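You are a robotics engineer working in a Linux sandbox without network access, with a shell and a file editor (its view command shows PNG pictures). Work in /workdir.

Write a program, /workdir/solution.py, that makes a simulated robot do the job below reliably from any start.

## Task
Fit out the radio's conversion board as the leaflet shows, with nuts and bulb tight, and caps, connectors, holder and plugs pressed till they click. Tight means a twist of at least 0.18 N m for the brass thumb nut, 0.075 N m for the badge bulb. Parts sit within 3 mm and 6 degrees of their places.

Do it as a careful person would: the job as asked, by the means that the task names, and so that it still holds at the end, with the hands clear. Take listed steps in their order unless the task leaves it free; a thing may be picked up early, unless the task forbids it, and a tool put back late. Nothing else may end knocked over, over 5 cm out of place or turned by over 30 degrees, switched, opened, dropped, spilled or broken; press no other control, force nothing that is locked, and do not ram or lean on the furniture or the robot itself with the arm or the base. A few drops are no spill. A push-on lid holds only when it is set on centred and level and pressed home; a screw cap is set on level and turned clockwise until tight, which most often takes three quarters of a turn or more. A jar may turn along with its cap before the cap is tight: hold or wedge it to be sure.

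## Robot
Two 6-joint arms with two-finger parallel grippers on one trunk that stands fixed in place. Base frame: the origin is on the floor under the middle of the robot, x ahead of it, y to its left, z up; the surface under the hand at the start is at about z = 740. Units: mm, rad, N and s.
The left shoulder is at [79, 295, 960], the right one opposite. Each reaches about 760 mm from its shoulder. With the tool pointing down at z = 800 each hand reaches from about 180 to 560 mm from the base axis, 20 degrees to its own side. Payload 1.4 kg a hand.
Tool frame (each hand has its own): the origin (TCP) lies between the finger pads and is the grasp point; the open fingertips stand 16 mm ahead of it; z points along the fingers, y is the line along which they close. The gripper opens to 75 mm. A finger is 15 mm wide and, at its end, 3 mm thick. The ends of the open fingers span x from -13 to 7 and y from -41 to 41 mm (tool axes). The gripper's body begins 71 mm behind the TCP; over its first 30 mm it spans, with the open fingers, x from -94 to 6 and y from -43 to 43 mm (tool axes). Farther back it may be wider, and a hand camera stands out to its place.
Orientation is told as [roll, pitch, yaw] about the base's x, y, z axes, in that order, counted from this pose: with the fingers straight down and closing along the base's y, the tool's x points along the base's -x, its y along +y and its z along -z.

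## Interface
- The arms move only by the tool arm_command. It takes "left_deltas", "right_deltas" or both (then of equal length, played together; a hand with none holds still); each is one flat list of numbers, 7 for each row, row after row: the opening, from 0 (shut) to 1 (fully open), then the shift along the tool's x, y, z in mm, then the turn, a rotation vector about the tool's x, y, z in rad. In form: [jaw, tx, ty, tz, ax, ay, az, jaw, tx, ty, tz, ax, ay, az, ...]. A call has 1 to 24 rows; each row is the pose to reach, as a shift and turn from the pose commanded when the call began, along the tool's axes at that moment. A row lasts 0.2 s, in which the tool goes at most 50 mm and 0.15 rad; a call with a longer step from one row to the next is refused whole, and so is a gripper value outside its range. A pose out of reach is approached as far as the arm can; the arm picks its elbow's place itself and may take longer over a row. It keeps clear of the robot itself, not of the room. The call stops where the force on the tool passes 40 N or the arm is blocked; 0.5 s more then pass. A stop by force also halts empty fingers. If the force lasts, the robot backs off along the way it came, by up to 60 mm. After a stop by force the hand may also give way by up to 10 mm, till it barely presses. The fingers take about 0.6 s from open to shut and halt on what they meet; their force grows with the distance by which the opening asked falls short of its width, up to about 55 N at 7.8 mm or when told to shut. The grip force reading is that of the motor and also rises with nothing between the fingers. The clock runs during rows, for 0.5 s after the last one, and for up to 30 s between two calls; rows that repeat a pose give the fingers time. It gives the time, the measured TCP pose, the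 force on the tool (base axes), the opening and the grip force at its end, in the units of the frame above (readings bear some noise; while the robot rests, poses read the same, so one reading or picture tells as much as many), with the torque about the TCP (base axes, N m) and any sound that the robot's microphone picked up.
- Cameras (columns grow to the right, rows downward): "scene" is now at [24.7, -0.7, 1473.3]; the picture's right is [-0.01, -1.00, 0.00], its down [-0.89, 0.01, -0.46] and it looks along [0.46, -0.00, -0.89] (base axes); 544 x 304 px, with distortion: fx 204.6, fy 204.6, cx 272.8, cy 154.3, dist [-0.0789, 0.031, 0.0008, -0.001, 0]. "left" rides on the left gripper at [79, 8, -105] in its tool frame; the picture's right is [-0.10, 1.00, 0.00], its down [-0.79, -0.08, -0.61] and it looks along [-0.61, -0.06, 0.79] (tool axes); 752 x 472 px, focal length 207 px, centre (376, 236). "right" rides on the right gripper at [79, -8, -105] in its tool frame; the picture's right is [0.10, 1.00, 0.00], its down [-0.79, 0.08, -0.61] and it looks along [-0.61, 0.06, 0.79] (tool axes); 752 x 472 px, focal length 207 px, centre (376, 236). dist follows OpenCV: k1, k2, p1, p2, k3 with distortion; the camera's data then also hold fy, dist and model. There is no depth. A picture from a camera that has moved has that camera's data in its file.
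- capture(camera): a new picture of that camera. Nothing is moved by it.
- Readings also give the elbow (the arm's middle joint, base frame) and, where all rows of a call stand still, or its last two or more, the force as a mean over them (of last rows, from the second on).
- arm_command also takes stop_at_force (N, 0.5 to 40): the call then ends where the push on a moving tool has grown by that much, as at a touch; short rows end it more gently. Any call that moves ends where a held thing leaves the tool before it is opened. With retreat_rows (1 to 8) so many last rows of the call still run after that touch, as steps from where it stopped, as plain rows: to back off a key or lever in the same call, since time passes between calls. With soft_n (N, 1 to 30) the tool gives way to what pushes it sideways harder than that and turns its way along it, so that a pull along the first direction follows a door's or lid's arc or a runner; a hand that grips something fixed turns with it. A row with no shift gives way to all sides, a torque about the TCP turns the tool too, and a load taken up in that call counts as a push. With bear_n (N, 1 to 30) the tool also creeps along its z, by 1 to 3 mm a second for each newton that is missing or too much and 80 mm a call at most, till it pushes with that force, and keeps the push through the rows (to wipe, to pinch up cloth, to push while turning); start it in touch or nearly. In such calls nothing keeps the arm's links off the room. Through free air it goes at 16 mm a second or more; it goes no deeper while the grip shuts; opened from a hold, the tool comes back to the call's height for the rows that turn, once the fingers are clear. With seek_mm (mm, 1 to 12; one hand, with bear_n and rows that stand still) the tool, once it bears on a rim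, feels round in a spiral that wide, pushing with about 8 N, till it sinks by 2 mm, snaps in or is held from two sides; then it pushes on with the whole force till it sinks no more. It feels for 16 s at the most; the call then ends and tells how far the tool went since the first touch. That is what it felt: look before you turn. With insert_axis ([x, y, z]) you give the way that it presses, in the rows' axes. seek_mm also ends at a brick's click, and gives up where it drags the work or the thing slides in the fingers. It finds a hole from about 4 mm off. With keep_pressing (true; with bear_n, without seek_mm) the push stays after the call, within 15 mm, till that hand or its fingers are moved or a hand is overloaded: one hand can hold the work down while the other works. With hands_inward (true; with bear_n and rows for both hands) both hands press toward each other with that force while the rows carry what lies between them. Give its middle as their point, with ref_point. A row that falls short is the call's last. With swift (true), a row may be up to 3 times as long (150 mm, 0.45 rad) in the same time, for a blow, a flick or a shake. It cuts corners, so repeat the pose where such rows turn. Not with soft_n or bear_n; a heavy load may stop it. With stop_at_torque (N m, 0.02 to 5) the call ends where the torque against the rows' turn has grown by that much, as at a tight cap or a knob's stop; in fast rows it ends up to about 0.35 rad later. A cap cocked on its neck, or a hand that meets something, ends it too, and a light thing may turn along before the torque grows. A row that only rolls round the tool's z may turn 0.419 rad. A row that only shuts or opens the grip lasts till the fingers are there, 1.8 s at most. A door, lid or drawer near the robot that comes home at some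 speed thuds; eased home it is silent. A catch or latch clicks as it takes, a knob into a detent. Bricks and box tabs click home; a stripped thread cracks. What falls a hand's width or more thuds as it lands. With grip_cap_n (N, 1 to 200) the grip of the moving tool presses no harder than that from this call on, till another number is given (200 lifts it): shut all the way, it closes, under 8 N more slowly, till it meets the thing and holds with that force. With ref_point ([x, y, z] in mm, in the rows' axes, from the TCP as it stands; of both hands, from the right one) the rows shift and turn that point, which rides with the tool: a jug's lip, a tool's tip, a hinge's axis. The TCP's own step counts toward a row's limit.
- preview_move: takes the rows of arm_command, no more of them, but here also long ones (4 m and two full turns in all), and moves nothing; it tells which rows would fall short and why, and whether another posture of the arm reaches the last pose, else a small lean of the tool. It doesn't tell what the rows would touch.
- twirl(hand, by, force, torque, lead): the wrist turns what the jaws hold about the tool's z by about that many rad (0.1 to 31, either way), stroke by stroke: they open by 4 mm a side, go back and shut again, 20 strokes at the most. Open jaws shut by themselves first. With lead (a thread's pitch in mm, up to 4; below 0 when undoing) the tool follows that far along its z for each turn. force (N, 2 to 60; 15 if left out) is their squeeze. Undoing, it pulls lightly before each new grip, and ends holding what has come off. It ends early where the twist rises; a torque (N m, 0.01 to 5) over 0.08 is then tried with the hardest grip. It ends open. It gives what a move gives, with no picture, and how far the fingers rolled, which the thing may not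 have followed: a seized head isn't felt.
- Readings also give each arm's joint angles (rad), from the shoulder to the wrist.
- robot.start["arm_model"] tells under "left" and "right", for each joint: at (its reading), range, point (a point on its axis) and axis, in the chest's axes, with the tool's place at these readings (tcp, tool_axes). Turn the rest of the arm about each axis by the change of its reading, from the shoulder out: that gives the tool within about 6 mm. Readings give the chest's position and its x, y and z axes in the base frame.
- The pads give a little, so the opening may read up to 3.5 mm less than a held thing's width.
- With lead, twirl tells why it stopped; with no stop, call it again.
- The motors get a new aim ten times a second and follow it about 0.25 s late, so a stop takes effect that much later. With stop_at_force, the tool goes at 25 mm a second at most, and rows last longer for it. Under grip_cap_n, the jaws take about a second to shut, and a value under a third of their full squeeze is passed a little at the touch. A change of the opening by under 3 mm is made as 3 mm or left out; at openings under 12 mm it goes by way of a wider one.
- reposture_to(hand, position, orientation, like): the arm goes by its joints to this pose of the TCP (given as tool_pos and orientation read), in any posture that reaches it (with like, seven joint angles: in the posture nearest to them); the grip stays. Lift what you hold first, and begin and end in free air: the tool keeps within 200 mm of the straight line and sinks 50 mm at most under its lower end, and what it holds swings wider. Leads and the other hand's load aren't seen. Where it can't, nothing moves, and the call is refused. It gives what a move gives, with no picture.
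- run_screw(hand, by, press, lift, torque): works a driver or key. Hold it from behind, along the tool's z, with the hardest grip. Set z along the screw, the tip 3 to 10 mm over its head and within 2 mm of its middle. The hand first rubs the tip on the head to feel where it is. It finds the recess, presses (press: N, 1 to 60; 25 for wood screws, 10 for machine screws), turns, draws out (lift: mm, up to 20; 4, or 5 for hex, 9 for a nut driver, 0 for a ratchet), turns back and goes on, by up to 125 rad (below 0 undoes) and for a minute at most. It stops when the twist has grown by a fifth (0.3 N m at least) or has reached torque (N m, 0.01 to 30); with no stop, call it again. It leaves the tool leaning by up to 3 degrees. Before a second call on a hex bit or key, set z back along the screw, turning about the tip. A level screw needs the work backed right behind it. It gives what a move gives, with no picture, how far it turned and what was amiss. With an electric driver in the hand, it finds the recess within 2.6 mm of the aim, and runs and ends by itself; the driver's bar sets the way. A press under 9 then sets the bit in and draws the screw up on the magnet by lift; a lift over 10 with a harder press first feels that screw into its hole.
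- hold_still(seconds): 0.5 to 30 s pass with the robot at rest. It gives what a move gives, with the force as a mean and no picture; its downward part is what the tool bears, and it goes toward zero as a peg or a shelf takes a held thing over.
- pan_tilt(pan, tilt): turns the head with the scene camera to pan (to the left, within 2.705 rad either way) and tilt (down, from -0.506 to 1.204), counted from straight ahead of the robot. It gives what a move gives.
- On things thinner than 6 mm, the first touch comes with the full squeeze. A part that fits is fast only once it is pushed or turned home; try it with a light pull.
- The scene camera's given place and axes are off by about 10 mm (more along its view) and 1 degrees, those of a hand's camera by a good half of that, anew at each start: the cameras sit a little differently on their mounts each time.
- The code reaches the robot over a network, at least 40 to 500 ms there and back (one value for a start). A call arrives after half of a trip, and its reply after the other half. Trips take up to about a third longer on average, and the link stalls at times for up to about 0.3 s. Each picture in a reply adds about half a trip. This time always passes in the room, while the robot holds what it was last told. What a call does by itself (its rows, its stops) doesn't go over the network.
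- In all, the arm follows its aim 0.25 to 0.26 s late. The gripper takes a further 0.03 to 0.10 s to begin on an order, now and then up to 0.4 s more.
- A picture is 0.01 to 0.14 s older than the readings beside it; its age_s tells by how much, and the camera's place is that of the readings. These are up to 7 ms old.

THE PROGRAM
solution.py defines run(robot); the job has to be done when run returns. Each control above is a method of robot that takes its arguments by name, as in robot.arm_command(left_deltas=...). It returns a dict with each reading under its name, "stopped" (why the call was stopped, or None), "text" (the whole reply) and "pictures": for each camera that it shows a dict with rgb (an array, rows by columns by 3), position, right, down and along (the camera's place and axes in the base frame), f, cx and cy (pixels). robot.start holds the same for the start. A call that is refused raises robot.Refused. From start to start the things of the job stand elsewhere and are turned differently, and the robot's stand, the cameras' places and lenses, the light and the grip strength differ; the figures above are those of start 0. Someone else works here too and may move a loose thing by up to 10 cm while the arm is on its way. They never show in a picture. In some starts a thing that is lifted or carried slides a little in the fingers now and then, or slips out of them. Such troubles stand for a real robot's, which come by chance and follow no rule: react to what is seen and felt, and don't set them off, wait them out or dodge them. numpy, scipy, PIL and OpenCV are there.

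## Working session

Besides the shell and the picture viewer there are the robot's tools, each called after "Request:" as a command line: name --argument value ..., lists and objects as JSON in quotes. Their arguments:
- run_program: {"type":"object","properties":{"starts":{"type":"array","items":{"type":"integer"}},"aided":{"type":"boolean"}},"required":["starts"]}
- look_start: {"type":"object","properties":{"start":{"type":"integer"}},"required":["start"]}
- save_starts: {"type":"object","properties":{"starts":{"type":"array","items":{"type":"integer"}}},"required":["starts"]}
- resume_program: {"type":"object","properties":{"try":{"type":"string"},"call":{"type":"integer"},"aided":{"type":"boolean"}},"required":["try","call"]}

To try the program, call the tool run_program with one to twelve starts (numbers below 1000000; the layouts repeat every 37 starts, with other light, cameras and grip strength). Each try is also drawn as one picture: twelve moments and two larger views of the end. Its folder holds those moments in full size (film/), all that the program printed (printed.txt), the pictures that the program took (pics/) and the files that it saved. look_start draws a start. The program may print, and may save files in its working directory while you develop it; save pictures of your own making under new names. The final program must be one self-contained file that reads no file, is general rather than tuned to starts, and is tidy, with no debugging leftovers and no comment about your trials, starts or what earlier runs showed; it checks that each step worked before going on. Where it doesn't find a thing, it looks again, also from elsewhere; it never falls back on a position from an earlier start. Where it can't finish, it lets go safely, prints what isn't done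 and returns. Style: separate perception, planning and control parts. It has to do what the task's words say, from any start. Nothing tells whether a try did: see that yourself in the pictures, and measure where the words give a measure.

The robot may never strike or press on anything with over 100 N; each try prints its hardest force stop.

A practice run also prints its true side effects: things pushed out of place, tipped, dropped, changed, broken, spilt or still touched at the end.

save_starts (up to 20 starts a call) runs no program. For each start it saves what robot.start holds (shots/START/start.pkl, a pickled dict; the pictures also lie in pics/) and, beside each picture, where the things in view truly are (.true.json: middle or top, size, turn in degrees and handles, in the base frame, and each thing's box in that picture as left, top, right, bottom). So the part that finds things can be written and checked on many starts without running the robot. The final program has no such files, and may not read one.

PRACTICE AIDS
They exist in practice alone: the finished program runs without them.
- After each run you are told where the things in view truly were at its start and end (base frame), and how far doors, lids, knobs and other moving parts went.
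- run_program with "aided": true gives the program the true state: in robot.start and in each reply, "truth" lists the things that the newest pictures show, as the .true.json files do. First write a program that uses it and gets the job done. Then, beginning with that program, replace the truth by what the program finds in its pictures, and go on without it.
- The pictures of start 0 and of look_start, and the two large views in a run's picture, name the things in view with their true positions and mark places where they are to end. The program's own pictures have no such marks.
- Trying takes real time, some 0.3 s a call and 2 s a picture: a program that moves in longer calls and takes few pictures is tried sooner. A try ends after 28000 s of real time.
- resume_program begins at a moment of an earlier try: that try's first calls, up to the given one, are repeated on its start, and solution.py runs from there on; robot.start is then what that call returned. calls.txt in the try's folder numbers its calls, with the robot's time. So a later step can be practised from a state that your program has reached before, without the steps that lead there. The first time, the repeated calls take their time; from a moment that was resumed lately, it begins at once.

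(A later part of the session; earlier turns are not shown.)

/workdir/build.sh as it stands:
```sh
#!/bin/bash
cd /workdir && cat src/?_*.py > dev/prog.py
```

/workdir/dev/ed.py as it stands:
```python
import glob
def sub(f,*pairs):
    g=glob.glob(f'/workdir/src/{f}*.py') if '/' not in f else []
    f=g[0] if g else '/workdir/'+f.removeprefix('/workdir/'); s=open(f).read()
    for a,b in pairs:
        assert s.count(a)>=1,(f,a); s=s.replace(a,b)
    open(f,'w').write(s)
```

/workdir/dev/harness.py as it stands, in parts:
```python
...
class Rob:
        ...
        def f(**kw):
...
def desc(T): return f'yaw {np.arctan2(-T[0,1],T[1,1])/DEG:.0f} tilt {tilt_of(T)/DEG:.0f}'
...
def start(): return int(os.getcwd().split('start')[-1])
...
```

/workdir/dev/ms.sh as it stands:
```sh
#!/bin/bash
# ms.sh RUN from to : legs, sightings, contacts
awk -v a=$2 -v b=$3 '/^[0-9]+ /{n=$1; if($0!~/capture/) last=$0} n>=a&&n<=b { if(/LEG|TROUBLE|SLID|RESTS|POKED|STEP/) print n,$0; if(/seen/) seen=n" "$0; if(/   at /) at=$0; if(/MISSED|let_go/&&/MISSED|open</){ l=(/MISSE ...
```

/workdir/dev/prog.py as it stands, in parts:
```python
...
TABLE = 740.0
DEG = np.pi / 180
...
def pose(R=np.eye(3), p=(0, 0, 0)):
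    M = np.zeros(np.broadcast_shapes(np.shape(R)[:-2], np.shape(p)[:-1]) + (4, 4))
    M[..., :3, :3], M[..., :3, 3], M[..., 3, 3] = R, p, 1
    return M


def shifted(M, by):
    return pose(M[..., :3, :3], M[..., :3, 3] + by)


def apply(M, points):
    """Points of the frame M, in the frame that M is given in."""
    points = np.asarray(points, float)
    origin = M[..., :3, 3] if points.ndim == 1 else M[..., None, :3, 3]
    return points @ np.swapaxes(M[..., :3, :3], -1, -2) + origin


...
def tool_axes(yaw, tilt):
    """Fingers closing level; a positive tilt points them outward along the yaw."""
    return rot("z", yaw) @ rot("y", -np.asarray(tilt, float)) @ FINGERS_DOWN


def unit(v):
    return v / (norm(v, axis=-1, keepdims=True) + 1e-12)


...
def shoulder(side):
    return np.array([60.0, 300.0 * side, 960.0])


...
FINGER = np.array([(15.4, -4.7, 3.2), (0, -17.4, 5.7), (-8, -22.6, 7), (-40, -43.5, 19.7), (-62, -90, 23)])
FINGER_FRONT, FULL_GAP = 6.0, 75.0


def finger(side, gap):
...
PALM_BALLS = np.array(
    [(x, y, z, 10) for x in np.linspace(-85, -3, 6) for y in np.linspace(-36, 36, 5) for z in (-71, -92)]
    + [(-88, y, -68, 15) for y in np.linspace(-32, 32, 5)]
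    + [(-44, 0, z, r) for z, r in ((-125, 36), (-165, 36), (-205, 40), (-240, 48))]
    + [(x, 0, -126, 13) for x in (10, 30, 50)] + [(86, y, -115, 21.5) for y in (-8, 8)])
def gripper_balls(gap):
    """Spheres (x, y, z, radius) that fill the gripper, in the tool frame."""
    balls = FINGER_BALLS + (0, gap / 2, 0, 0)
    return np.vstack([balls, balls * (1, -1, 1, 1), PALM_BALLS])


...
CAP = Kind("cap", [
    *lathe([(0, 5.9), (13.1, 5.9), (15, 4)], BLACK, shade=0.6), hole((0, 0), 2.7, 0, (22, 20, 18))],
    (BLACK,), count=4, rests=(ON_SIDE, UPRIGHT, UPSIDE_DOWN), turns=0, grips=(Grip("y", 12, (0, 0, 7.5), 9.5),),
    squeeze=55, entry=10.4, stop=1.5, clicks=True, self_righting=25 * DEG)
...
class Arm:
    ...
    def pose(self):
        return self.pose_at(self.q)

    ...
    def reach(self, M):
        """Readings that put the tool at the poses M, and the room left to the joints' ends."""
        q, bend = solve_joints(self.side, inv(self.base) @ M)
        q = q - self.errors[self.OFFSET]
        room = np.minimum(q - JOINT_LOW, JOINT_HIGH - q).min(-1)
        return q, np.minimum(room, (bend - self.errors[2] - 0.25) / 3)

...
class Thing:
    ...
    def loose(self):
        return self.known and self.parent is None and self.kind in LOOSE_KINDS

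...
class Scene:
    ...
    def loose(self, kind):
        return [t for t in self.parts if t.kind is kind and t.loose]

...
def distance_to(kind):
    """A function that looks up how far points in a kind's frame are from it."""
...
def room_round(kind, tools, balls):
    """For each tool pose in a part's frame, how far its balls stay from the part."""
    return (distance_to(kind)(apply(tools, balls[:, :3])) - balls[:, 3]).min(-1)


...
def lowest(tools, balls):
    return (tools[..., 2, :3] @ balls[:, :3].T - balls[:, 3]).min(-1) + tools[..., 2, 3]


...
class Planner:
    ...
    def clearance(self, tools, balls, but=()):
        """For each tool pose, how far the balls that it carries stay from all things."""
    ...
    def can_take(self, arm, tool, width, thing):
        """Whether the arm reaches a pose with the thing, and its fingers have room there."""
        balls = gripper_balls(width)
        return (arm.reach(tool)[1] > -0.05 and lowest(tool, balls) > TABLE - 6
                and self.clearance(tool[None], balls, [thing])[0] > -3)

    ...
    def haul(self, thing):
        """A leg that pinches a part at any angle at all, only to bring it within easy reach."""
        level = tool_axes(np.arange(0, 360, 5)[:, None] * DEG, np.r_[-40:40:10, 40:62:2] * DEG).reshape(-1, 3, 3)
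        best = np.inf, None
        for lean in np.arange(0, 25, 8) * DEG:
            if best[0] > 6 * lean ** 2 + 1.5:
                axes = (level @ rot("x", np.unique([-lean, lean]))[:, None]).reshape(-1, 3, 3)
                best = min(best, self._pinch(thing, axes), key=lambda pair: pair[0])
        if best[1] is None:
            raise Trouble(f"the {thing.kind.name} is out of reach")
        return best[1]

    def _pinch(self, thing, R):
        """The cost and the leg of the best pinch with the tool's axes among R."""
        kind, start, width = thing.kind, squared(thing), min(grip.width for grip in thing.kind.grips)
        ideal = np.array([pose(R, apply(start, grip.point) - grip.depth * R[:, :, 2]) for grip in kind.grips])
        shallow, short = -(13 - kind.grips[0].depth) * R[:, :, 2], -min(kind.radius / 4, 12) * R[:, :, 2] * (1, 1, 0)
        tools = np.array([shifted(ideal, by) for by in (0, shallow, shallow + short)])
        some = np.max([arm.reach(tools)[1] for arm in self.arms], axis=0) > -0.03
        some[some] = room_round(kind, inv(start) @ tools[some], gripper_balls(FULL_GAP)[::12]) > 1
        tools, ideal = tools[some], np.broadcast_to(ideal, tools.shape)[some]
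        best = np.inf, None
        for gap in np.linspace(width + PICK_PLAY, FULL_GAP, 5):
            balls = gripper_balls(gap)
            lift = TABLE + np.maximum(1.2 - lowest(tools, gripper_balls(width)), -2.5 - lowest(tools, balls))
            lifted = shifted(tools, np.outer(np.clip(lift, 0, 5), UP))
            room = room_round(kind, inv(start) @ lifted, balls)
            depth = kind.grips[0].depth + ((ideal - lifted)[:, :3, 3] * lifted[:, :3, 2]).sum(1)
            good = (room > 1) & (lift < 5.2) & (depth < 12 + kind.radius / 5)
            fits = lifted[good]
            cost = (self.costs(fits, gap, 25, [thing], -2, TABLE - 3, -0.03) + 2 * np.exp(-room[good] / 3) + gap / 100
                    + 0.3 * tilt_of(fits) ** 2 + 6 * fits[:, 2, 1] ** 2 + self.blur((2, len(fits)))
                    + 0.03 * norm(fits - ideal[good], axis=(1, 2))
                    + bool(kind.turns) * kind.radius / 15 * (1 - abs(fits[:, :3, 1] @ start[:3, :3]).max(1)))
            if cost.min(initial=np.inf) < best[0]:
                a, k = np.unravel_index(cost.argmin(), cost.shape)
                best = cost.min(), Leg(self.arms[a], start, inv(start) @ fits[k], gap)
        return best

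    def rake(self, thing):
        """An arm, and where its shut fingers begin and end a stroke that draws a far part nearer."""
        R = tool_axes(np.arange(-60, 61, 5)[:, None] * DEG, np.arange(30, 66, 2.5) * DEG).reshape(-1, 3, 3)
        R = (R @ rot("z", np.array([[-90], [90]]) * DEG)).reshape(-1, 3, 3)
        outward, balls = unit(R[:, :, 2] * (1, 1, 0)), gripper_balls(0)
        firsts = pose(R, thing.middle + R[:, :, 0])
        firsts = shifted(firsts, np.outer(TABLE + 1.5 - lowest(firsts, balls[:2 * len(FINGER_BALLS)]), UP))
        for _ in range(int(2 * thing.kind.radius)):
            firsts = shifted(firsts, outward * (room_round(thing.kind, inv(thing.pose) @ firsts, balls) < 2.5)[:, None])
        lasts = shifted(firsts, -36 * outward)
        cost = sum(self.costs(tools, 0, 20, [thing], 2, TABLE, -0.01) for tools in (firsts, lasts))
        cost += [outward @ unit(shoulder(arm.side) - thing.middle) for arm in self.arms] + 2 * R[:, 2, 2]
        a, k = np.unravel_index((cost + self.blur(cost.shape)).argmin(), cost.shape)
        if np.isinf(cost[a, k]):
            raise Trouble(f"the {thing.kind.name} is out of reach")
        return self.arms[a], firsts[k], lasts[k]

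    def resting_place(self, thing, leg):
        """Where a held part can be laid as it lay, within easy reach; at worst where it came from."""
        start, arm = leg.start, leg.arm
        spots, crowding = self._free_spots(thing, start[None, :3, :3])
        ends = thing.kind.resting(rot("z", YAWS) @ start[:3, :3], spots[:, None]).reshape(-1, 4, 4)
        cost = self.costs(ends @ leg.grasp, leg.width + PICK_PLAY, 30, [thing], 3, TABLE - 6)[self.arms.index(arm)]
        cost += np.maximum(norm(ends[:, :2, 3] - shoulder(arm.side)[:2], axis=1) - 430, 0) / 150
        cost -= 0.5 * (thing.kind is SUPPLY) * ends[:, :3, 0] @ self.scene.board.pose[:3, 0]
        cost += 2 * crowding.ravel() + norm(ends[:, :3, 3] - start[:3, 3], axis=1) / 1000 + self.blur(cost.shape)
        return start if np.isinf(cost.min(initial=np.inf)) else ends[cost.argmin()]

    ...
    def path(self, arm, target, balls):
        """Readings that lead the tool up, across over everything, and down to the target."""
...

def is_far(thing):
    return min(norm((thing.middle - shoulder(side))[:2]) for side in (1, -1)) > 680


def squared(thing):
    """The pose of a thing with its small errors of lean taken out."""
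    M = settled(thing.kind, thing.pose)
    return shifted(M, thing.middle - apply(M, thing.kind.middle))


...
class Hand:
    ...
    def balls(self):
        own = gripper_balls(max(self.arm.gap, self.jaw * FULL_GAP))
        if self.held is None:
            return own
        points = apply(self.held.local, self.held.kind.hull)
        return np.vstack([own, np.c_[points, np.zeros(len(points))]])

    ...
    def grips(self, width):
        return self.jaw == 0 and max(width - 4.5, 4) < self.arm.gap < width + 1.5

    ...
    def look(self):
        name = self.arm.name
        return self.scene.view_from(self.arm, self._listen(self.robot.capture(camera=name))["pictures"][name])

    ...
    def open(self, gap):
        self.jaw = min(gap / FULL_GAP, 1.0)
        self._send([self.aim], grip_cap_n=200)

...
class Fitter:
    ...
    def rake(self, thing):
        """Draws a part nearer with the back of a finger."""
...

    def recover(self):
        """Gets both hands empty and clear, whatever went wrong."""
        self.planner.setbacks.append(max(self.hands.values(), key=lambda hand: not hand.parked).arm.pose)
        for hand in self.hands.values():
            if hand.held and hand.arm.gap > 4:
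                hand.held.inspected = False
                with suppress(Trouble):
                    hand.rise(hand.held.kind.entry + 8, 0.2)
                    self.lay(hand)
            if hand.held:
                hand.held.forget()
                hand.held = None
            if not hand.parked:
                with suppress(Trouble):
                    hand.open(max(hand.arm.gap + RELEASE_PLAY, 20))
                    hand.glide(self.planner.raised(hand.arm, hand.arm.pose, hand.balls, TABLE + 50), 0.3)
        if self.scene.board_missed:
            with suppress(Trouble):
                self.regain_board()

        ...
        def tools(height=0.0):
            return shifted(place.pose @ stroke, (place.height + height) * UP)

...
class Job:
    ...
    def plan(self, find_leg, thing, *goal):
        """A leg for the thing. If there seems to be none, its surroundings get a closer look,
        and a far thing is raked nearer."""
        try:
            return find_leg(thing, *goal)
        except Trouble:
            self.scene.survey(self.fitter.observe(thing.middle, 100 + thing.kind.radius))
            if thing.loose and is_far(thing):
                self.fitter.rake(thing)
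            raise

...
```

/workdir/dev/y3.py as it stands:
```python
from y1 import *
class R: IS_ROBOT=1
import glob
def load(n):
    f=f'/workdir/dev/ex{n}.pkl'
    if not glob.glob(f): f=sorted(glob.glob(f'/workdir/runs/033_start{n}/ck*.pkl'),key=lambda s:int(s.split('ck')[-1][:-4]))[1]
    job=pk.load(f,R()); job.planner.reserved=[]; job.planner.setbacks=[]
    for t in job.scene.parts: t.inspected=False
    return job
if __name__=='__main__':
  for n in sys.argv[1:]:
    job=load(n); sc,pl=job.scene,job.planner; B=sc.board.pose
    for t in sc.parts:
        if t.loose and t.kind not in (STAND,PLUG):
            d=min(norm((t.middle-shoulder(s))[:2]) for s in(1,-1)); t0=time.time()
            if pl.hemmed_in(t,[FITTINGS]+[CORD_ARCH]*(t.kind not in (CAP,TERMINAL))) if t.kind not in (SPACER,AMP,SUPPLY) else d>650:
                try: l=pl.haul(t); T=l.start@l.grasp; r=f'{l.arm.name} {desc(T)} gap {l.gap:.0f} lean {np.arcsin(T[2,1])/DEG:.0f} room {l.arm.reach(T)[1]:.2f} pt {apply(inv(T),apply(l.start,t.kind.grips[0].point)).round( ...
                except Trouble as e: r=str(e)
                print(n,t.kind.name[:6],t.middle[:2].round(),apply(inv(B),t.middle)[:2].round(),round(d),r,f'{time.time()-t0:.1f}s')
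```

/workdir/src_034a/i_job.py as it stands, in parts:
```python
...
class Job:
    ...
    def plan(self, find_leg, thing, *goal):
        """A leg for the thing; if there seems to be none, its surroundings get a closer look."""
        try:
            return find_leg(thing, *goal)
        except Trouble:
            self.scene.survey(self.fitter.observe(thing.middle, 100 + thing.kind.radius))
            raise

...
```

```bash
cd /workdir/dev && cat > y6.py <<'E'
from y3 import *
rng=np.random.default_rng(0)
for n,xy in ((11,(747,-108)),(15,(704,-3)),(11,(757,-105))):
    job=load(n); sc,pl=job.scene,job.planner
    t=max(sc.loose(CAP),key=lambda t:min(norm((t.middle-shoulder(s))[:2]) for s in(1,-1)))
    t.local=shifted(t.local,np.r_[xy,0]-t.middle*(1,1,0)); N=6000
    az,ti,ro=rng.uniform(-1.3,1.3,N),rng.uniform(.5,1.2,N),rng.uniform(-np.pi,np.pi,N)
    R=tool_axes(az,ti)@rot('z',ro); out,balls=unit(R[:,:,2]*(1,1,0)),gripper_balls(0)
    F=pose(R,t.middle+R[:,:,0]); F=shifted(F,np.outer(TABLE+1.5-lowest(F,balls[:2*len(FINGER_BALLS)]),UP))
    k=lowest(F,balls)>TABLE; F,out,az,ti,ro=F[k],out[k],az[k],ti[k],ro[k]
    for _ in range(30): F=shifted(F,out*(room_round(CAP,inv(t.pose)@F,balls[:12].tolist()+balls[len(FINGER_BALLS):][:12].tolist() and np.r_[balls[:24],balls[len(FINGER_BALLS):][:24]])<2.5)[:,None])
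    room=np.max([a.reach(F)[1] for a in pl.arms],0); cl=np.minimum(pl.clearance(F,balls,[t]),pl.clearance(shifted(F,-30*out),balls,[t]))
    print(n,xy)
    for r0 in range(-180,180,30):
        k=(abs(ro/DEG-r0-15)<15)&(cl>2)
        if k.any(): j=np.flatnonzero(k)[room[k].argmax()]; print('  ',r0,round(room[j],3),round(az[j]/DEG),round(ti[j]/DEG),round(ro[j]/DEG),(F[j,:3,3]-t.middle).round(),round(cl[j]))
E
python3 y6.py
```

```text
11 (747, -108)
   -180 -0.325 67 34 -176 [ 9. 20. 11.] 8
   -150 -0.143 7 43 -122 [17.  1. 10.] 4
   -120 0.062 41 58 -93 [13. 10.  6.] 4
   -90 0.098 30 65 -68 [13.  7.  6.] 9
   -60 -0.0 38 59 -59 [13.  9.  8.] 20
   -30 -0.177 46 51 -29 [12. 12. 10.] 9
   0 -0.179 -16 52 25 [16. -4.  9.] 4
   30 0.017 8 61 57 [15.  3.  7.] 2
   60 0.076 9 63 74 [15.  3.  6.] 7
   90 -0.06 13 52 98 [14.  4.  8.] 4
   120 -0.204 32 39 121 [14. 10. 10.] 12
   150 -0.252 45 34 153 [14. 15. 11.] 6
15 (704, -3)
   -150 -0.452 52 30 -135 [11. 14. 11.] 3
   -120 -0.251 -53 44 -97 [  8. -12.   9.] 5
   -90 -0.119 61 53 -78 [ 8. 13.  8.] 3
   -60 -0.136 60 54 -57 [ 9. 14.  9.] 2
   -30 -0.268 69 45 -30 [ 6. 13. 10.] 8
   0 -0.243 34 45 27 [13. 10. 10.] 4
   30 -0.209 1 42 55 [17.  1. 10.] 3
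   60 -0.131 -6 47 88 [16. -1.  8.] 4
   90 -0.156 2 40 104 [16.  1. 10.] 4
   120 -0.231 17 29 128 [17.  6. 11.] 4
11 (757, -105)
   -180 -0.323 56 34 -179 [12. 18. 11.] 3
   -150 -0.199 17 37 -127 [18.  5. 11.] 7
   -120 -0.11 26 49 -105 [15.  6.  8.] 7
   -90 0.039 35 64 -82 [14.  8.  6.] 10
   -60 -0.09 34 61 -58 [14.  8.  7.] 15
   -30 -0.196 36 50 -28 [14.  9. 10.] 4
   0 -0.18 21 53 29 [14.  6.  9.] 2
   30 -0.086 4 61 58 [15.  2.  7.] 13
   60 0.029 7 64 76 [15.  3.  6.] 11
   90 -0.095 0 54 91 [16.  1.  7.] 5
   120 -0.187 22 40 120 [16.  7. 10.] 5
   150 -0.257 34 31 151 [17. 12. 12.] 5
```

```bash
cd /workdir/dev && cat > y7.py <<'E'
from y3 import *
rng=np.random.default_rng(0); N=600000
for n,xy in ((11,(747,-108)),(15,(704,-3))):
  job=load(n); sc,pl=job.scene,job.planner
  t=max(sc.loose(CAP),key=lambda t:min(norm((t.middle-shoulder(s))[:2]) for s in(1,-1))); print(n,sc.board.pose[:2,3])
  for short in (0,4):
   for arm in pl.arms:
    m=np.r_[xy,TABLE+5.9]; d=unit((m-shoulder(arm.side))*(1,1,0)); b=np.arctan2(d[1],d[0]); m=m-short*d
    R=tool_axes(b+rng.uniform(-1.6,1.6,N),rng.uniform(0.3,1.3,N))@rot('x',rng.uniform(-1.3,1.3,N))
    p=np.c_[rng.uniform(-3,5,N),np.zeros(N),rng.uniform(11,14,N)]
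    T=pose(R,m-(R@p[...,None])[...,0]); room=arm.reach(T)[1]; k=room>-0.1; T,p,room=T[k],p[k],room[k]
    if not k.any(): continue
    k=lowest(T,gripper_balls(12))>TABLE-1; T,p,room=T[k],p[k],room[k]
    if not k.any(): continue
    k=pl.clearance(T,gripper_balls(24),[t])>-1; ln=abs(np.arcsin(T[:,2,1]))/DEG
    for L in (15,25,35,50):
      kk=k&(ln<L)
      if kk.any(): j=np.flatnonzero(kk)[room[kk].argmax()]; print('  ',short,arm.name,L,round(room[j],3),desc(T[j]),p[j].round(1),round(np.arcsin(T[j,2,1])/DEG))
E
python3 y7.py
```

```text
11 [527.77734841 129.74392455]
   0 right 15 -0.087 2/51 [ 4.8  0.  13.3] 14
   0 right 25 0.011 -25/50 [ 3.3  0.  13.9] 25
   0 right 35 0.09 -28/48 [ 3.5  0.  13.9] 34
   0 right 50 0.132 69/43 [ 4.5  0.  13.8] -43
   4 right 15 -0.041 -0/51 [ 4.   0.  13.2] 14
   4 right 25 0.025 -24/49 [ 3.1  0.  13.1] 25
   4 right 35 0.107 -32/48 [ 4.7  0.  12.4] 34
   4 right 50 0.147 66/47 [ 4.1  0.  13.8] -40
15 [569.63243959 -32.007803  ]
   0 left 50 -0.089 -84/25 [ 4.5  0.  13.8] 41
   0 right 35 -0.024 -23/41 [ 3.7  0.  13.8] 34
   0 right 50 0.076 -21/38 [ 4.9  0.  13.7] 43
   4 right 35 0.002 -23/40 [ 4.5  0.  12.9] 35
   4 right 50 0.069 -21/37 [ 5.   0.  13.8] 41
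```

```bash
cd /workdir/dev && cat > /tmp/e3.py <<'E'
import sys,re; sys.path.insert(0,'/workdir/dev')
from ed import sub
def cut(f,a,b):
    import glob; f=glob.glob(f'/workdir/src/{f}*.py')[0]; s=open(f).read(); i=s.index(a); j=s.index(b,i); open('/workdir/dev/cut_'+f[-12:]+'.txt','a').write(s[i:j]); open(f,'w').write(s[:i]+s[j:])
cut('f_pl','    def rake(','    def resting_place(')
cut('f_pl','def is_far(','def squared(')
cut('h_sk','    def rake(','    def recover(')
sub('i_job',('''        """A leg for the thing. If there seems to be none, its surroundings get a closer look,
        and a far thing is raked nearer."""''','''        """A leg for the thing; if there seems to be none, its surroundings get a closer look."""'''),
('''            if thing.loose and is_far(thing):
                self.fitter.rake(thing)
''',''))
s=open('/workdir/dev/harness.py').read(); s=re.sub(r"wrap\(Planner,'rake'.*\n",'',s); open('/workdir/dev/harness.py','w').write(s)
sub('f_pl',('np.arange(0, 25, 8) * DEG','np.r_[0, 8, 16, 22:45:4] * DEG'),
('np.r_[-40:40:10, 40:62:2]','np.r_[-40:34:10, 34:60:2]'),
('-min(kind.radius / 4, 12) *','-np.clip(kind.radius / 4, 3.5, 12) *'),
('np.maximum(1.2 - lowest(tools, gripper_balls(width)), -2.5 - lowest(tools, balls))','np.maximum(1.2 - 3 * abs(tools[:, 2, 1]) - lowest(tools, gripper_balls(width)),\n                                      -5 - lowest(tools, balls))'),
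('-2, TABLE - 3, -0.03)','-2, TABLE - 5.5, -0.03)'),
('lowest(tool, balls) > TABLE - 6','lowest(tool, balls) > TABLE - 8'),
('depth = kind.grips[0].depth + ((ideal - lifted)[:, :3, 3] * lifted[:, :3, 2]).sum(1)\n            good = (room > 1) & (lift < 5.2) & (depth < 12 + kind.radius / 5)',
 'bite = distance_to(kind)(apply(inv(start) @ lifted, PAD_POINTS)).min(1)\n            good = (room > 1) & (lift < 5.2) & (bite < -2.5)'),
('+ 0.03 * norm(fits - ideal[good], axis=(1, 2))','+ 0.03 * norm(fits - ideal[good], axis=(1, 2)) + 0.3 * np.maximum(bite[good] + 5, 0)'))
sub('b_mod',('FINGER_FRONT, FULL_GAP = 6.0, 75.0\n','FINGER_FRONT, FULL_GAP = 6.0, 75.0\nPAD_POINTS = np.array([(x, 0, z) for x in (-4, 0, 4.5) for z in (6, 10, 13.5)])    # between the pads\n'))
E
python3 /tmp/e3.py && cd /workdir && ./build.sh && cd dev && cat > y5.py <<'E'
from y3 import *
for n,xy in ((11,(747,-108)),(15,(704,-3)),(11,(753,-105)),(15,(707,-3))):
    job=load(n); sc,pl=job.scene,job.planner
    t=max(sc.loose(CAP),key=lambda t:min(norm((t.middle-shoulder(s))[:2]) for s in(1,-1)))
    t.local=shifted(t.local,np.r_[xy,0]-t.middle*(1,1,0)); t0=time.time()
    try: l=pl.haul(t); T=l.start@l.grasp; print(n,f'{l.arm.name} {desc(T)} gap {l.gap:.0f} lean {np.arcsin(T[2,1])/DEG:.0f} room {l.arm.reach(T)[1]:.2f} pt {apply(inv(T),apply(l.start,t.kind.grips[0].point)).round(1)}',lowest(T,gripper_balls(12))-740,lowest(T,PALM_BALLS)-740,time.time()-t0)
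    except Trouble as e: print(e)
E
python3 y5.py; python3 y3.py 1 3 4 7 12 17
```

```text
the cap is out of reach
11 right [ 0.76  0.36 -0.54] [18.  7.  6.] [ 0.31  1.56  0.59  0.01  1.46 -1.69] 0.03228411487150662 6.651409496527776 1.8442051410675049
the cap is out of reach
rake the cap is out of reach
the cap is out of reach
rake the cap is out of reach
1 termin [ 618. -367.] [404.  30.] 562 right -15/30 gap 51 lean 0 room 0.23 pt [ 1.  0. 11.] 1.1s
1 cap [ 731. -226.] [265. 146.] 675 right 10/50 gap 38 lean 0 room 0.11 pt [ 1.  0. 14.] 0.0s
3 lamp h [ 593. -133.] [-181.  -64.] 559 right -15/30 gap 49 lean 0 room 0.23 pt [ 0. -0.  4.] 0.3s
3 bulb [ 451. -143.] [-187.   79.] 421 right -15/0 gap 46 lean 0 room 0.28 pt [0. 0. 6.] 0.4s
3 cap [668.  25.] [ -25. -143.] 667 left -25/44 gap 38 lean 0 room 0.04 pt [ 0. -0. 13.] 0.2s
4 thumb  [698. 191.] [-61. 143.] 648 left -50/52 gap 40 lean -0 room 0.12 pt [ 1.  0. 14.] 0.1s
4 amplif [ 716. -175.] [305. 164.] 668 right 0/52 gap 58 lean -0 room 0.18 pt [ 3. -0. 15.] 0.1s
7 amplif [ 776. -197.] [255. 246.] 723 right 37/55 gap 75 lean -9 room 0.04 pt [-0. -0. 24.] 0.2s
7 cap [ 592. -138.] [191.  64.] 556 right 30/30 gap 38 lean -0 room 0.27 pt [ 1.  0. 12.] 0.2s
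7 thumb  [482. 214.] [-165.  -33.] 431 left 90/0 gap 49 lean 0 room 0.36 pt [0. 0. 8.] 0.7s
7 lamp h [580. 227.] [-175.   65.] 525 left -5/30 gap 49 lean 0 room 0.31 pt [ 0. -0.  4.] 0.3s
12 lamp h [310. 155.] [-174.  -59.] 289 left -55/0 gap 49 lean -0 room 0.52 pt [ 0. -0.  4.] 0.7s
12 termin [199.  22.] [ -42. -173.] 311 left 10/-30 gap 39 lean 0 room 0.43 pt [-1.  0. 11.] 1.4s
17 cap [ 709. -172.] [313. 131.] 661 right 10/50 gap 38 lean -0 room 0.18 pt [ 2.  0. 11.] 0.1s
17 clamp  [553. 345.] [-202.  -31.] 495 left -35/20 gap 46 lean 0 room 0.27 pt [ 1.  0. 11.] 0.2sTraceback (most recent call last):
  File "/tmp/e3.py", line 7, in <module>
    cut('h_sk','    def rake(','    def recover(')
    ~~~^^^^^^^^^^^^^^^^^^^^^^^^^^^^^^^^^^^^^^^^^^^
  File "/tmp/e3.py", line 4, in cut
    import glob; f=glob.glob(f'/workdir/src/{f}*.py')[0]; s=open(f).read(); i=s.index(a); j=s.index(b,i); open('/workdir/dev/cut_'+f[-12:]+'.txt','a').write(s[i:j]); open(f,'w').write(s[:i]+s[j:])
                                                                                                          ~~~~^^^^^^^^^^^^^^^^^^^^^^^^^^^^^^^^^^^^^^^^
FileNotFoundError: [Errno 2] No such file or directory: '/workdir/dev/cut_/h_skills.py.txt'
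```

```bash
cd /workdir/dev && sed -i "/^cut('f_pl'/d; s/open('\/workdir\/dev\/cut_'+f\[-12:\]+'.txt','a')/open('\/workdir\/dev\/cut.txt','a')/; s/(bite < -2.5)/(bite < 0.65 * distance_to(kind)(np.array([kind.grips[0].point])))/; s/for x in (-4, 0, 4.5) for z in (6, 10, 13.5)/for x in (-4, 0, 2.5, 4.5) for z in (4, 8, 11, 13.5)/" /tmp/e3.py && python3 /tmp/e3.py && cd /workdir && ./build.sh && cd dev && cat > y5.py <<'E'
from y3 import *
for n,xy in ((11,(747,-108)),(15,(704,-3)),(11,(753,-105)),(15,(707,-3))):
    job=load(n); sc,pl=job.scene,job.planner
    t=max(sc.loose(CAP),key=lambda t:min(norm((t.middle-shoulder(s))[:2]) for s in(1,-1)))
    t.local=shifted(t.local,np.r_[xy,0]-t.middle*(1,1,0)); t0=time.time()
    try: l=pl.haul(t); T=l.start@l.grasp; print(n,f'{l.arm.name} {desc(T)} gap {l.gap:.0f} lean {np.arcsin(T[2,1])/DEG:.0f} room {l.arm.reach(T)[1]:.2f} pt {apply(inv(T),apply(l.start,t.kind.grips[0].point)).round(1)}',lowest(T,gripper_balls(12))-740,lowest(T,PALM_BALLS)-740,time.time()-t0)
    except Trouble as e: print(e)
E
python3 y5.py; python3 y3.py 1 3 4 7 12 17
```

```text
11 right 0/49 gap 38 lean 24 room -0.02 pt [ 1.9 -1.1 14.6] 0.2795274638763203 0.4375317118190196 1.7805771827697754
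15 right -18/42 gap 26 lean 34 room 0.01 pt [ 1.4 -1.4 14.5] -0.4642032408540899 13.266086879275463 0.7432076930999756
11 right -25/48 gap 26 lean 31 room 0.03 pt [ 1.7 -1.4 14.5] -0.3377513481660799 0.5422236921341437 0.37740230560302734
15 right -18/42 gap 26 lean 34 room -0.03 pt [ 1.4 -1.4 14.5] -0.4642032408540899 13.266086879275463 0.6305460929870605
1 termin [ 618. -367.] [404.  30.] 562 right -15/30 gap 51 lean 0 room 0.23 pt [ 1.  0. 11.] 1.1s
1 cap [ 731. -226.] [265. 146.] 675 right 10/50 gap 38 lean 0 room 0.11 pt [ 1.  0. 14.] 0.0s
3 lamp h [ 593. -133.] [-181.  -64.] 559 right -15/30 gap 49 lean 0 room 0.23 pt [ 0. -0.  4.] 0.3s
3 bulb [ 451. -143.] [-187.   79.] 421 right -15/0 gap 46 lean 0 room 0.28 pt [0. 0. 6.] 0.4s
3 cap [668.  25.] [ -25. -143.] 667 left -25/44 gap 38 lean 0 room 0.05 pt [-1. -0. 15.] 0.1s
4 thumb  [698. 191.] [-61. 143.] 648 left -50/52 gap 40 lean -0 room 0.12 pt [ 1.  0. 14.] 0.4s
4 amplif [ 716. -175.] [305. 164.] 668 right 0/52 gap 58 lean -0 room 0.18 pt [ 3. -0. 15.] 0.1s
7 amplif [ 776. -197.] [255. 246.] 723 right -12/55 gap 58 lean 9 room 0.09 pt [-1. -1. 25.] 0.2s
7 cap [ 592. -138.] [191.  64.] 556 right 30/30 gap 38 lean -0 room 0.27 pt [-0. -0. 13.] 0.3s
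7 thumb  [482. 214.] [-165.  -33.] 431 left 90/0 gap 49 lean 0 room 0.36 pt [0. 0. 8.] 0.7s
7 lamp h [580. 227.] [-175.   65.] 525 left -5/30 gap 49 lean 0 room 0.31 pt [ 0. -0.  4.] 0.3s
12 lamp h [310. 155.] [-174.  -59.] 289 left -55/0 gap 49 lean -0 room 0.52 pt [ 0. -0.  4.] 0.7s
12 termin [199.  22.] [ -42. -173.] 311 left 10/-30 gap 39 lean 0 room 0.43 pt [-1.  0. 11.] 1.7s
17 cap [ 709. -172.] [313. 131.] 661 right 10/50 gap 38 lean -0 room 0.18 pt [ 2.  0. 11.] 0.1s
17 clamp  [553. 345.] [-202.  -31.] 495 left -35/20 gap 46 lean 0 room 0.27 pt [ 1.  0. 11.] 0.3s
```

```bash
cd /workdir && python3 - <<'E'
import sys; sys.path.insert(0,'/workdir/dev')
from ed import sub
sub('f_pl',('6 * fits[:, 2, 1] ** 2','4 * fits[:, 2, 1] ** 2'),('best[0] > 6 * lean ** 2 + 1.5','best[0] > 4 * np.sin(lean) ** 2 + 1.2'))
E
./build.sh; dev/ms.sh 033_start0 150 233 250; dev/ms.sh 033_start3 170 235 250;  dev/ms.sh 033_start12 118 210 250
```

```text
150 RESTS [-0.54 0.3 -0.38 -0.08 -0.1 -0. ] TRUE-err [1.2 -0.3 0.4] tilt 0 (0)
150 STEP fit 4 amplifier
150 LEG amplifier [550. -167. 751.] right yaw 105 tilt 35 -> yaw -3 tilt 35 final lean -0.00 width 38
158 TROUBLE move stopped: stopped in row 3 (right hand): the held thing left the tool; the commanded pose is now the measured one
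162 LEG amplifier [548. -166. 752.] right yaw -74 tilt -25 -> yaw 177 tilt -25 final lean -0.00 width 38
MISS 179 seen [0.7 -1.4 14.7 -0.1 0. -0.5] slid [1.6 -0.7 0. ] TRUE-err [1.3 -1. 0.8] tilt 0 (0) dyaw 1 | at [-0.3 3.6 8.8 1.2 0.6 -0.8] F [0.8 1. 1.9] M [0.03 0. -0.15] gap 37.2 54.9
MISS 184 seen [1.6 0.6 17. 1. 0.1 -0.7] slid [1.7 -0.8 0. ] TRUE-err [1.3 -0.6 0.5] tilt 1 (1) dyaw 1 | at [0.6 2.4 10.5 1. -0.4 -0.6] F [-4. -5.8 6.4] M [0.09 0.33 -0.13] gap 37.2 54.6
MISS 191 seen [1.2 -2.3 14.2 0.4 -0.1 -0.5] slid [1.7 -0.8 0. ] TRUE-err [1.9 -0.9 1.3] tilt 0 (0) dyaw 0 | at [-0.6 2.6 8.7 1.1 -0.1 -0.7] F [-1.1 0.6 2.1] M [0.02 -0.04 -0.19] gap 37.2 55.1
MISS 199 seen [3.9 -1.7 11.9 0.3 -0.6 -0.6] slid [1.7 -0.8 0. ] TRUE-err [1.3 -0.4 0.6] tilt 0 (1) dyaw 1 | at [-0.7 -0.2 16.4 -0.1 0.1 -0.5] F [-1. 0.3 0.6] M [0.06 0.02 -0.23] gap 37.2 55.4 right hand out of reach, approached as far as the arm can:
MISS 207 seen [2.3 -2.5 24. 0. -0. -0.5] slid [1.8 -0.9 0. ] TRUE-err [1.8 -0.8 0.5] tilt 0 (0) dyaw 1 | at [0.1 0.8 10. 0. -0.1 -0.7] F [-3.6 -4.7 2.4] M [0.03 0.21 -0.22] gap 37.2 54.8
MISS 215 seen [0.6 -1.1 13.5 0. -0.4 -0.6] slid [1.8 -0.9 0. ] TRUE-err [1.5 -1.2 1. ] tilt 0 (0) dyaw 1 | at [-0.9 1.3 15.3 0.1 0.1 -0.6] F [2.3 3.2 -2.1] M [0.07 -0.01 -0.23] gap 37.2 55.0 right hand out of reach, approached as far as the arm can: 
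IN 230 seen [0.1 1.3 -0. 0.7 0.2 -0.7] slid [1.8 -1. 0. ] TRUE-err [1.8 -0.5 0.5] tilt 1 (1) dyaw 1 | at [-0.5 3.8 0.2 0.7 0.3 -0.8] F [0. 1.2 0.6] M [0.03 0.13 -0.21] gap 37.2 55.5
233 RESTS [0.11 1.23 0.45 -0.18 -0.17 -0.63] TRUE-err [0.8 -0.7 -0.9] tilt 0 (0) dyaw 1
233 STEP fit 5 cap
233 LEG cap [341. -92. 746.] right yaw 26 tilt -25 -> yaw 90 tilt 50 [345. -107. 742.] width 12
170 RESTS [-0.17 1.04 0.37 -0.01 -0.1 0. ] TRUE-err [0.2 0.6 -0.4] tilt 0 (0)
170 STEP fit 4 amplifier
170 LEG amplifier [591. -276. 751.] right yaw -9 tilt 40 -> yaw 91 tilt 40 final lean -0.00 width 26
MISS 184 seen [0.8 -1.4 17.4 -0.3 -0.1 -0.6] slid [0.4 -0.3 -0.4] TRUE-err [-0.7 0.4 -0.9] tilt 0 (0) dyaw 1 | at [1.3 -0.7 11.1 0. -0.5 -0. ] F [5. 2.5 7.5] M [-0.52 0.18 0. ] gap 25.4 50.9
MISS 192 seen [1.6 -1.2 17.3 -0. -0.6 -0.1] slid [0.3 -0.2 -0.4] TRUE-err [-0.5 0.2 -0.8] tilt 0 (1) dyaw 0 | at [0.3 0.8 11.2 -0. -0.4 -0.2] F [4.9 1. 8.2] M [-0.45 -0.03 -0.05] gap 25.4 51.0
MISS 197 seen [1.1 -1.3 16.9 -0.3 -0.6 -0.3] slid [0.3 -0.2 -0.4] TRUE-err [-0. 0.3 -1.4] tilt 0 (1) dyaw 0 | at [-0.6 -0.3 11.3 -0. -0.7 -0.1] F [5.8 2. 9.5] M [-0.55 0.13 -0.06] gap 25.4 51.2
MISS 203 seen [3.7 -1.1 16.4 0.1 -0.4 0.1] slid [0.3 -0.2 -0.4] TRUE-err [-0.6 0.1 -0.9] tilt 1 (0) dyaw 1 | at [4.2 -0.9 11.3 -0.1 -0.7 0.1] F [5.6 1.1 8.9] M [-0.45 0.11 0. ] gap 25.4 51.3
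MISS 208 seen [1.6 -2.4 13.9 -0.2 -0.2 -0.2] slid [0.2 -0.2 -0.3] TRUE-err [-0.6 0.4 -1.4] tilt 1 (0) dyaw 0 | at [2.1 -1.7 11.1 -0.2 -0.7 -0.1] F [2.6 0.1 6.9] M [-0.45 0.26 0.05] gap 25.4 50.8
IN 218 seen [1.5 0.8 1.4 -0. -0.1 -0.2] slid [0.2 -0.2 -0.3] TRUE-err [-0.4 0.2 -0.9] tilt 1 (0) dyaw 0 | at [0.3 2.8 0.8 0.2 0. -0.1] F [4. 1.1 3.3] M [0.07 -0.08 -0.13] gap 25.4 50.7
221 RESTS [1.91 0.66 0.3 -0.04 -0.3 -0.32] TRUE-err [-0.8 0.3 -0.8] tilt 0 (0) dyaw 0
221 STEP fit 5 cap
223 LEG cap [536. -130. 746.] right yaw -36 tilt 40 -> yaw -88 tilt -50 final lean -0.00 width 12
118 RESTS [0.22 0.54 -0.22 0.01 0.08 0. ] TRUE-err [0.7 -0.7 0.2] tilt 0 (0)
118 STEP fit 4 amplifier
144 LEG amplifier [438. -288. 752.] right yaw -67 tilt 5 -> yaw 91 tilt 5 final lean -0.00 width 26
MISS 159 seen [-1.2 -0.9 15.1 -0.2 -0.1 -0. ] slid [1.1 -0. -0. ] TRUE-err [0.9 -0.2 0.4] tilt 0 (0) dyaw 0 | at [0.6 -0.7 12. -0.1 -0. 0. ] F [3.7 3. 13.3] M [-0.19 0.35 0. ] gap 25.5 46.6
MISS 164 seen [-0.1 -1.5 13.6 -0.2 -0.1 -0. ] slid [1.1 -0. 0. ] TRUE-err [0.8 0.3 -0.1] tilt 0 (0) dyaw 0 | at [1.4 -0.4 11.3 0.1 0.1 -0.1] F [-1.1 -2. 9.6] M [-0.01 0.32 0.04] gap 25.5 47.3
MISS 169 seen [-2.4 -0.2 15.3 0.1 0.1 0. ] slid [1.1 -0.1 0. ] TRUE-err [1. 0.1 0.2] tilt 0 (0) dyaw -0 | at [-0.8 -0.2 11.5 0. 0.2 0.1] F [3.4 4.9 11.7] M [-0.17 0.44 0.02] gap 25.5 46.4
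MISS 175 seen [-0.9 -0.8 13.1 -0.2 -0.1 0. ] slid [1.1 -0.1 0.1] TRUE-err [0.6 -0.3 -0.6] tilt 0 (0) dyaw -0 | at [-1. 1.4 11.4 0.1 -0. 0.1] F [5. 4.6 11.8] M [-0.16 0.44 0.03] gap 25.5 46.4
MISS 180 seen [-0.5 -0.3 14.5 -0. -0.1 -0. ] slid [1.1 -0.1 0.1] TRUE-err [1.2 0.2 -0. ] tilt 0 (0) dyaw 0 | at [2. 0.2 10.7 0. -0. -0.1] F [0.6 0.9 8.4] M [-0.36 0.32 0.03] gap 25.5 46.2
MISS 185 seen [-2.2 -1.8 15.5 0. -0.1 -0. ] slid [1.1 -0.1 0.1] TRUE-err [0.9 -0.3 -0. ] tilt 0 (0) dyaw 0 | at [-1.9 -1.3 11.3 0.1 0.1 0.1] F [4.9 5.8 9.9] M [-0.24 0.42 0. ] gap 25.5 46.3
MISS 190 seen [0.6 -3.6 14.6 -0.1 -0.2 -0.1] slid [1.1 -0.1 0.1] TRUE-err [1. -0.5 -0.1] tilt 0 (0) dyaw 0 | at [1.8 -1.7 11.6 -0. -0. -0.1] F [4.4 5.6 11.9] M [-0.35 0.46 -0.03] gap 25.5 46.5
IN 199 seen [-0.1 1.3 0.4 -0.1 -0.2 -0.1] slid [1.1 -0.1 0.2] TRUE-err [0.8 -0.4 0.1] tilt 0 (0) dyaw 0 | at [1. 2.3 0.2 -0. -0.2 -0.1] F [-1.9 -1.7 3.4] M [0.1 -0.09 0.01] gap 25.5 46.2
202 RESTS [-0.3 1.14 0.14 -0.35 -0.13 -0.05] TRUE-err [1. -0.3 -0.6] tilt 0 (0) dyaw 0
202 STEP fit 5 cap
205 LEG cap [503. 51. 746.] left yaw 1 tilt 15 -> yaw -75 tilt 15 [472. 303. 746.] width 12
```

```bash
cd /workdir && cat > dev/rs.py <<'E'
import re,glob,collections,sys
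import numpy as np
np.set_printoptions(precision=2,suppress=True)
S=collections.defaultdict(list)
for f in glob.glob(f'/workdir/runs/{sys.argv[1]}_*/log.txt'):
    for l in open(f):
        if l.startswith('STEP fit'): i=int(l.split()[2])
        m=re.match(r'\s+RESTS \[(.*?)\] TRUE-err \[(.*?)\]',l)
        if m:
            a,b=(np.array(x.split(),float) for x in m.groups()); S[i].append(np.r_[a[:3]+b,a[:3]])
for k in sorted(S):
    v=np.array(S[k]); md=np.median(v,0); print(k,len(v),'true',md[:3],'mad',1.5*np.median(abs(v-md),0)[:3],'seen',md[3:])
E
python3 dev/rs.py '03[0-3]'; python3 - <<'E'
import json,glob
d=json.load(open(sorted(glob.glob('/workdir/shots/0/*.true.json')+glob.glob('/workdir/shots/0/pics/*.true.json'))[0])); T=d if isinstance(d,list) else d.get('things')
for t in T:
    if 'board' in t['name'] or 'amp' in t['name']: print(t)
E
```

```text
0 10 true [ 0.77  0.64 -0.01] mad [0.48 1.18 0.04] seen [0.16 0.14 0.53]
1 10 true [ 0.06  0.45 -0.01] mad [0.87 0.74 0.03] seen [ 0.1  -0.11  0.42]
2 10 true [ 0.51 -0.42  0.01] mad [0.74 1.39 0.02] seen [ 0.07 -0.13  0.37]
3 10 true [ 0.38  0.07 -0.01] mad [0.49 0.67 0.03] seen [-0.07  0.    0.08]
4 10 true [ 0.8   0.86 -0.49] mad [0.37 0.36 0.02] seen [0.26 0.89 0.23]
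5 10 true [ 0.53  0.99 -0.07] mad [0.95 1.36 0.04] seen [ 0.07  1.21 -0.18]
6 10 true [ 0.48  0.57 -0.08] mad [0.2  1.16 0.03] seen [ 0.    0.57 -0.45]
7 10 true [ 0.93  0.7  -0.06] mad [0.44 1.22 0.03] seen [ 0.36  0.77 -0.01]
8 7 true [ 0.54  0.7  -0.05] mad [0.42 1.41 0.02] seen [-0.22  0.34 -0.16]
9 10 true [ 0.65 -0.05  0.24] mad [0.86 0.65 0.12] seen [0.04 0.28 0.28]
10 10 true [0.4  0.1  0.24] mad [0.46 0.52 0.08] seen [0.01 0.04 0.39]
11 30 true [ 1.51 -0.47 -0.02] mad [1.15 0.63 0.09] seen [-0.3  -0.24  0.29]
12 30 true [ 0.51 -0.48  0.  ] mad [1.16 1.38 0.04] seen [-0.07 -0.51  0.81]
13 10 true [ 0.5  -0.27  5.52] mad [0.49 0.2  0.02] seen [-0.15  0.11  5.91]
14 8 true [-0.1  -0.89  5.47] mad [0.68 0.68 0.02] seen [-0.27  0.01  6.44]
16 11 true [-3.81 -0.23 -0.02] mad [6.39 1.09 4.48] seen [-0.2  -0.01  0.04]
17 12 true [-1.29  0.04  0.02] mad [2.41 0.65 0.06] seen [0.12 0.03 0.24]
18 1 true [-0.99 -2.32  0.3 ] mad [0. 0. 0.] seen [-0.59 -1.12  0.2 ]
{'name': 'conversion board', 'centre': [476.0, 76.0, 778.0], 'size': [260.0, 190.0, 75.0], 'yaw': -93.0, 'tilt': 0, 'foot_top_z': [740.0, 815.0], 'box': [204, 176, 373, 283]}
{'name': 'red amplifier module', 'centre': [549.0, -167.0, 751.0], 'size': [110.0, 76.0, 23.0], 'yaw': 16.0, 'tilt': 0, 'foot_top_z': [740.0, 763.0], 'box': [175, 249, 240, 288]}
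{'name': 'wooden clamp bar', 'centre': [300.0, 186.0, 746.0], 'size': [22.0, 90.0, 12.0], 'yaw': -160.0, 'tilt': 0, 'foot_top_z': [740.0, 752.0], 'box': [299, 93, 362, 146]}
```

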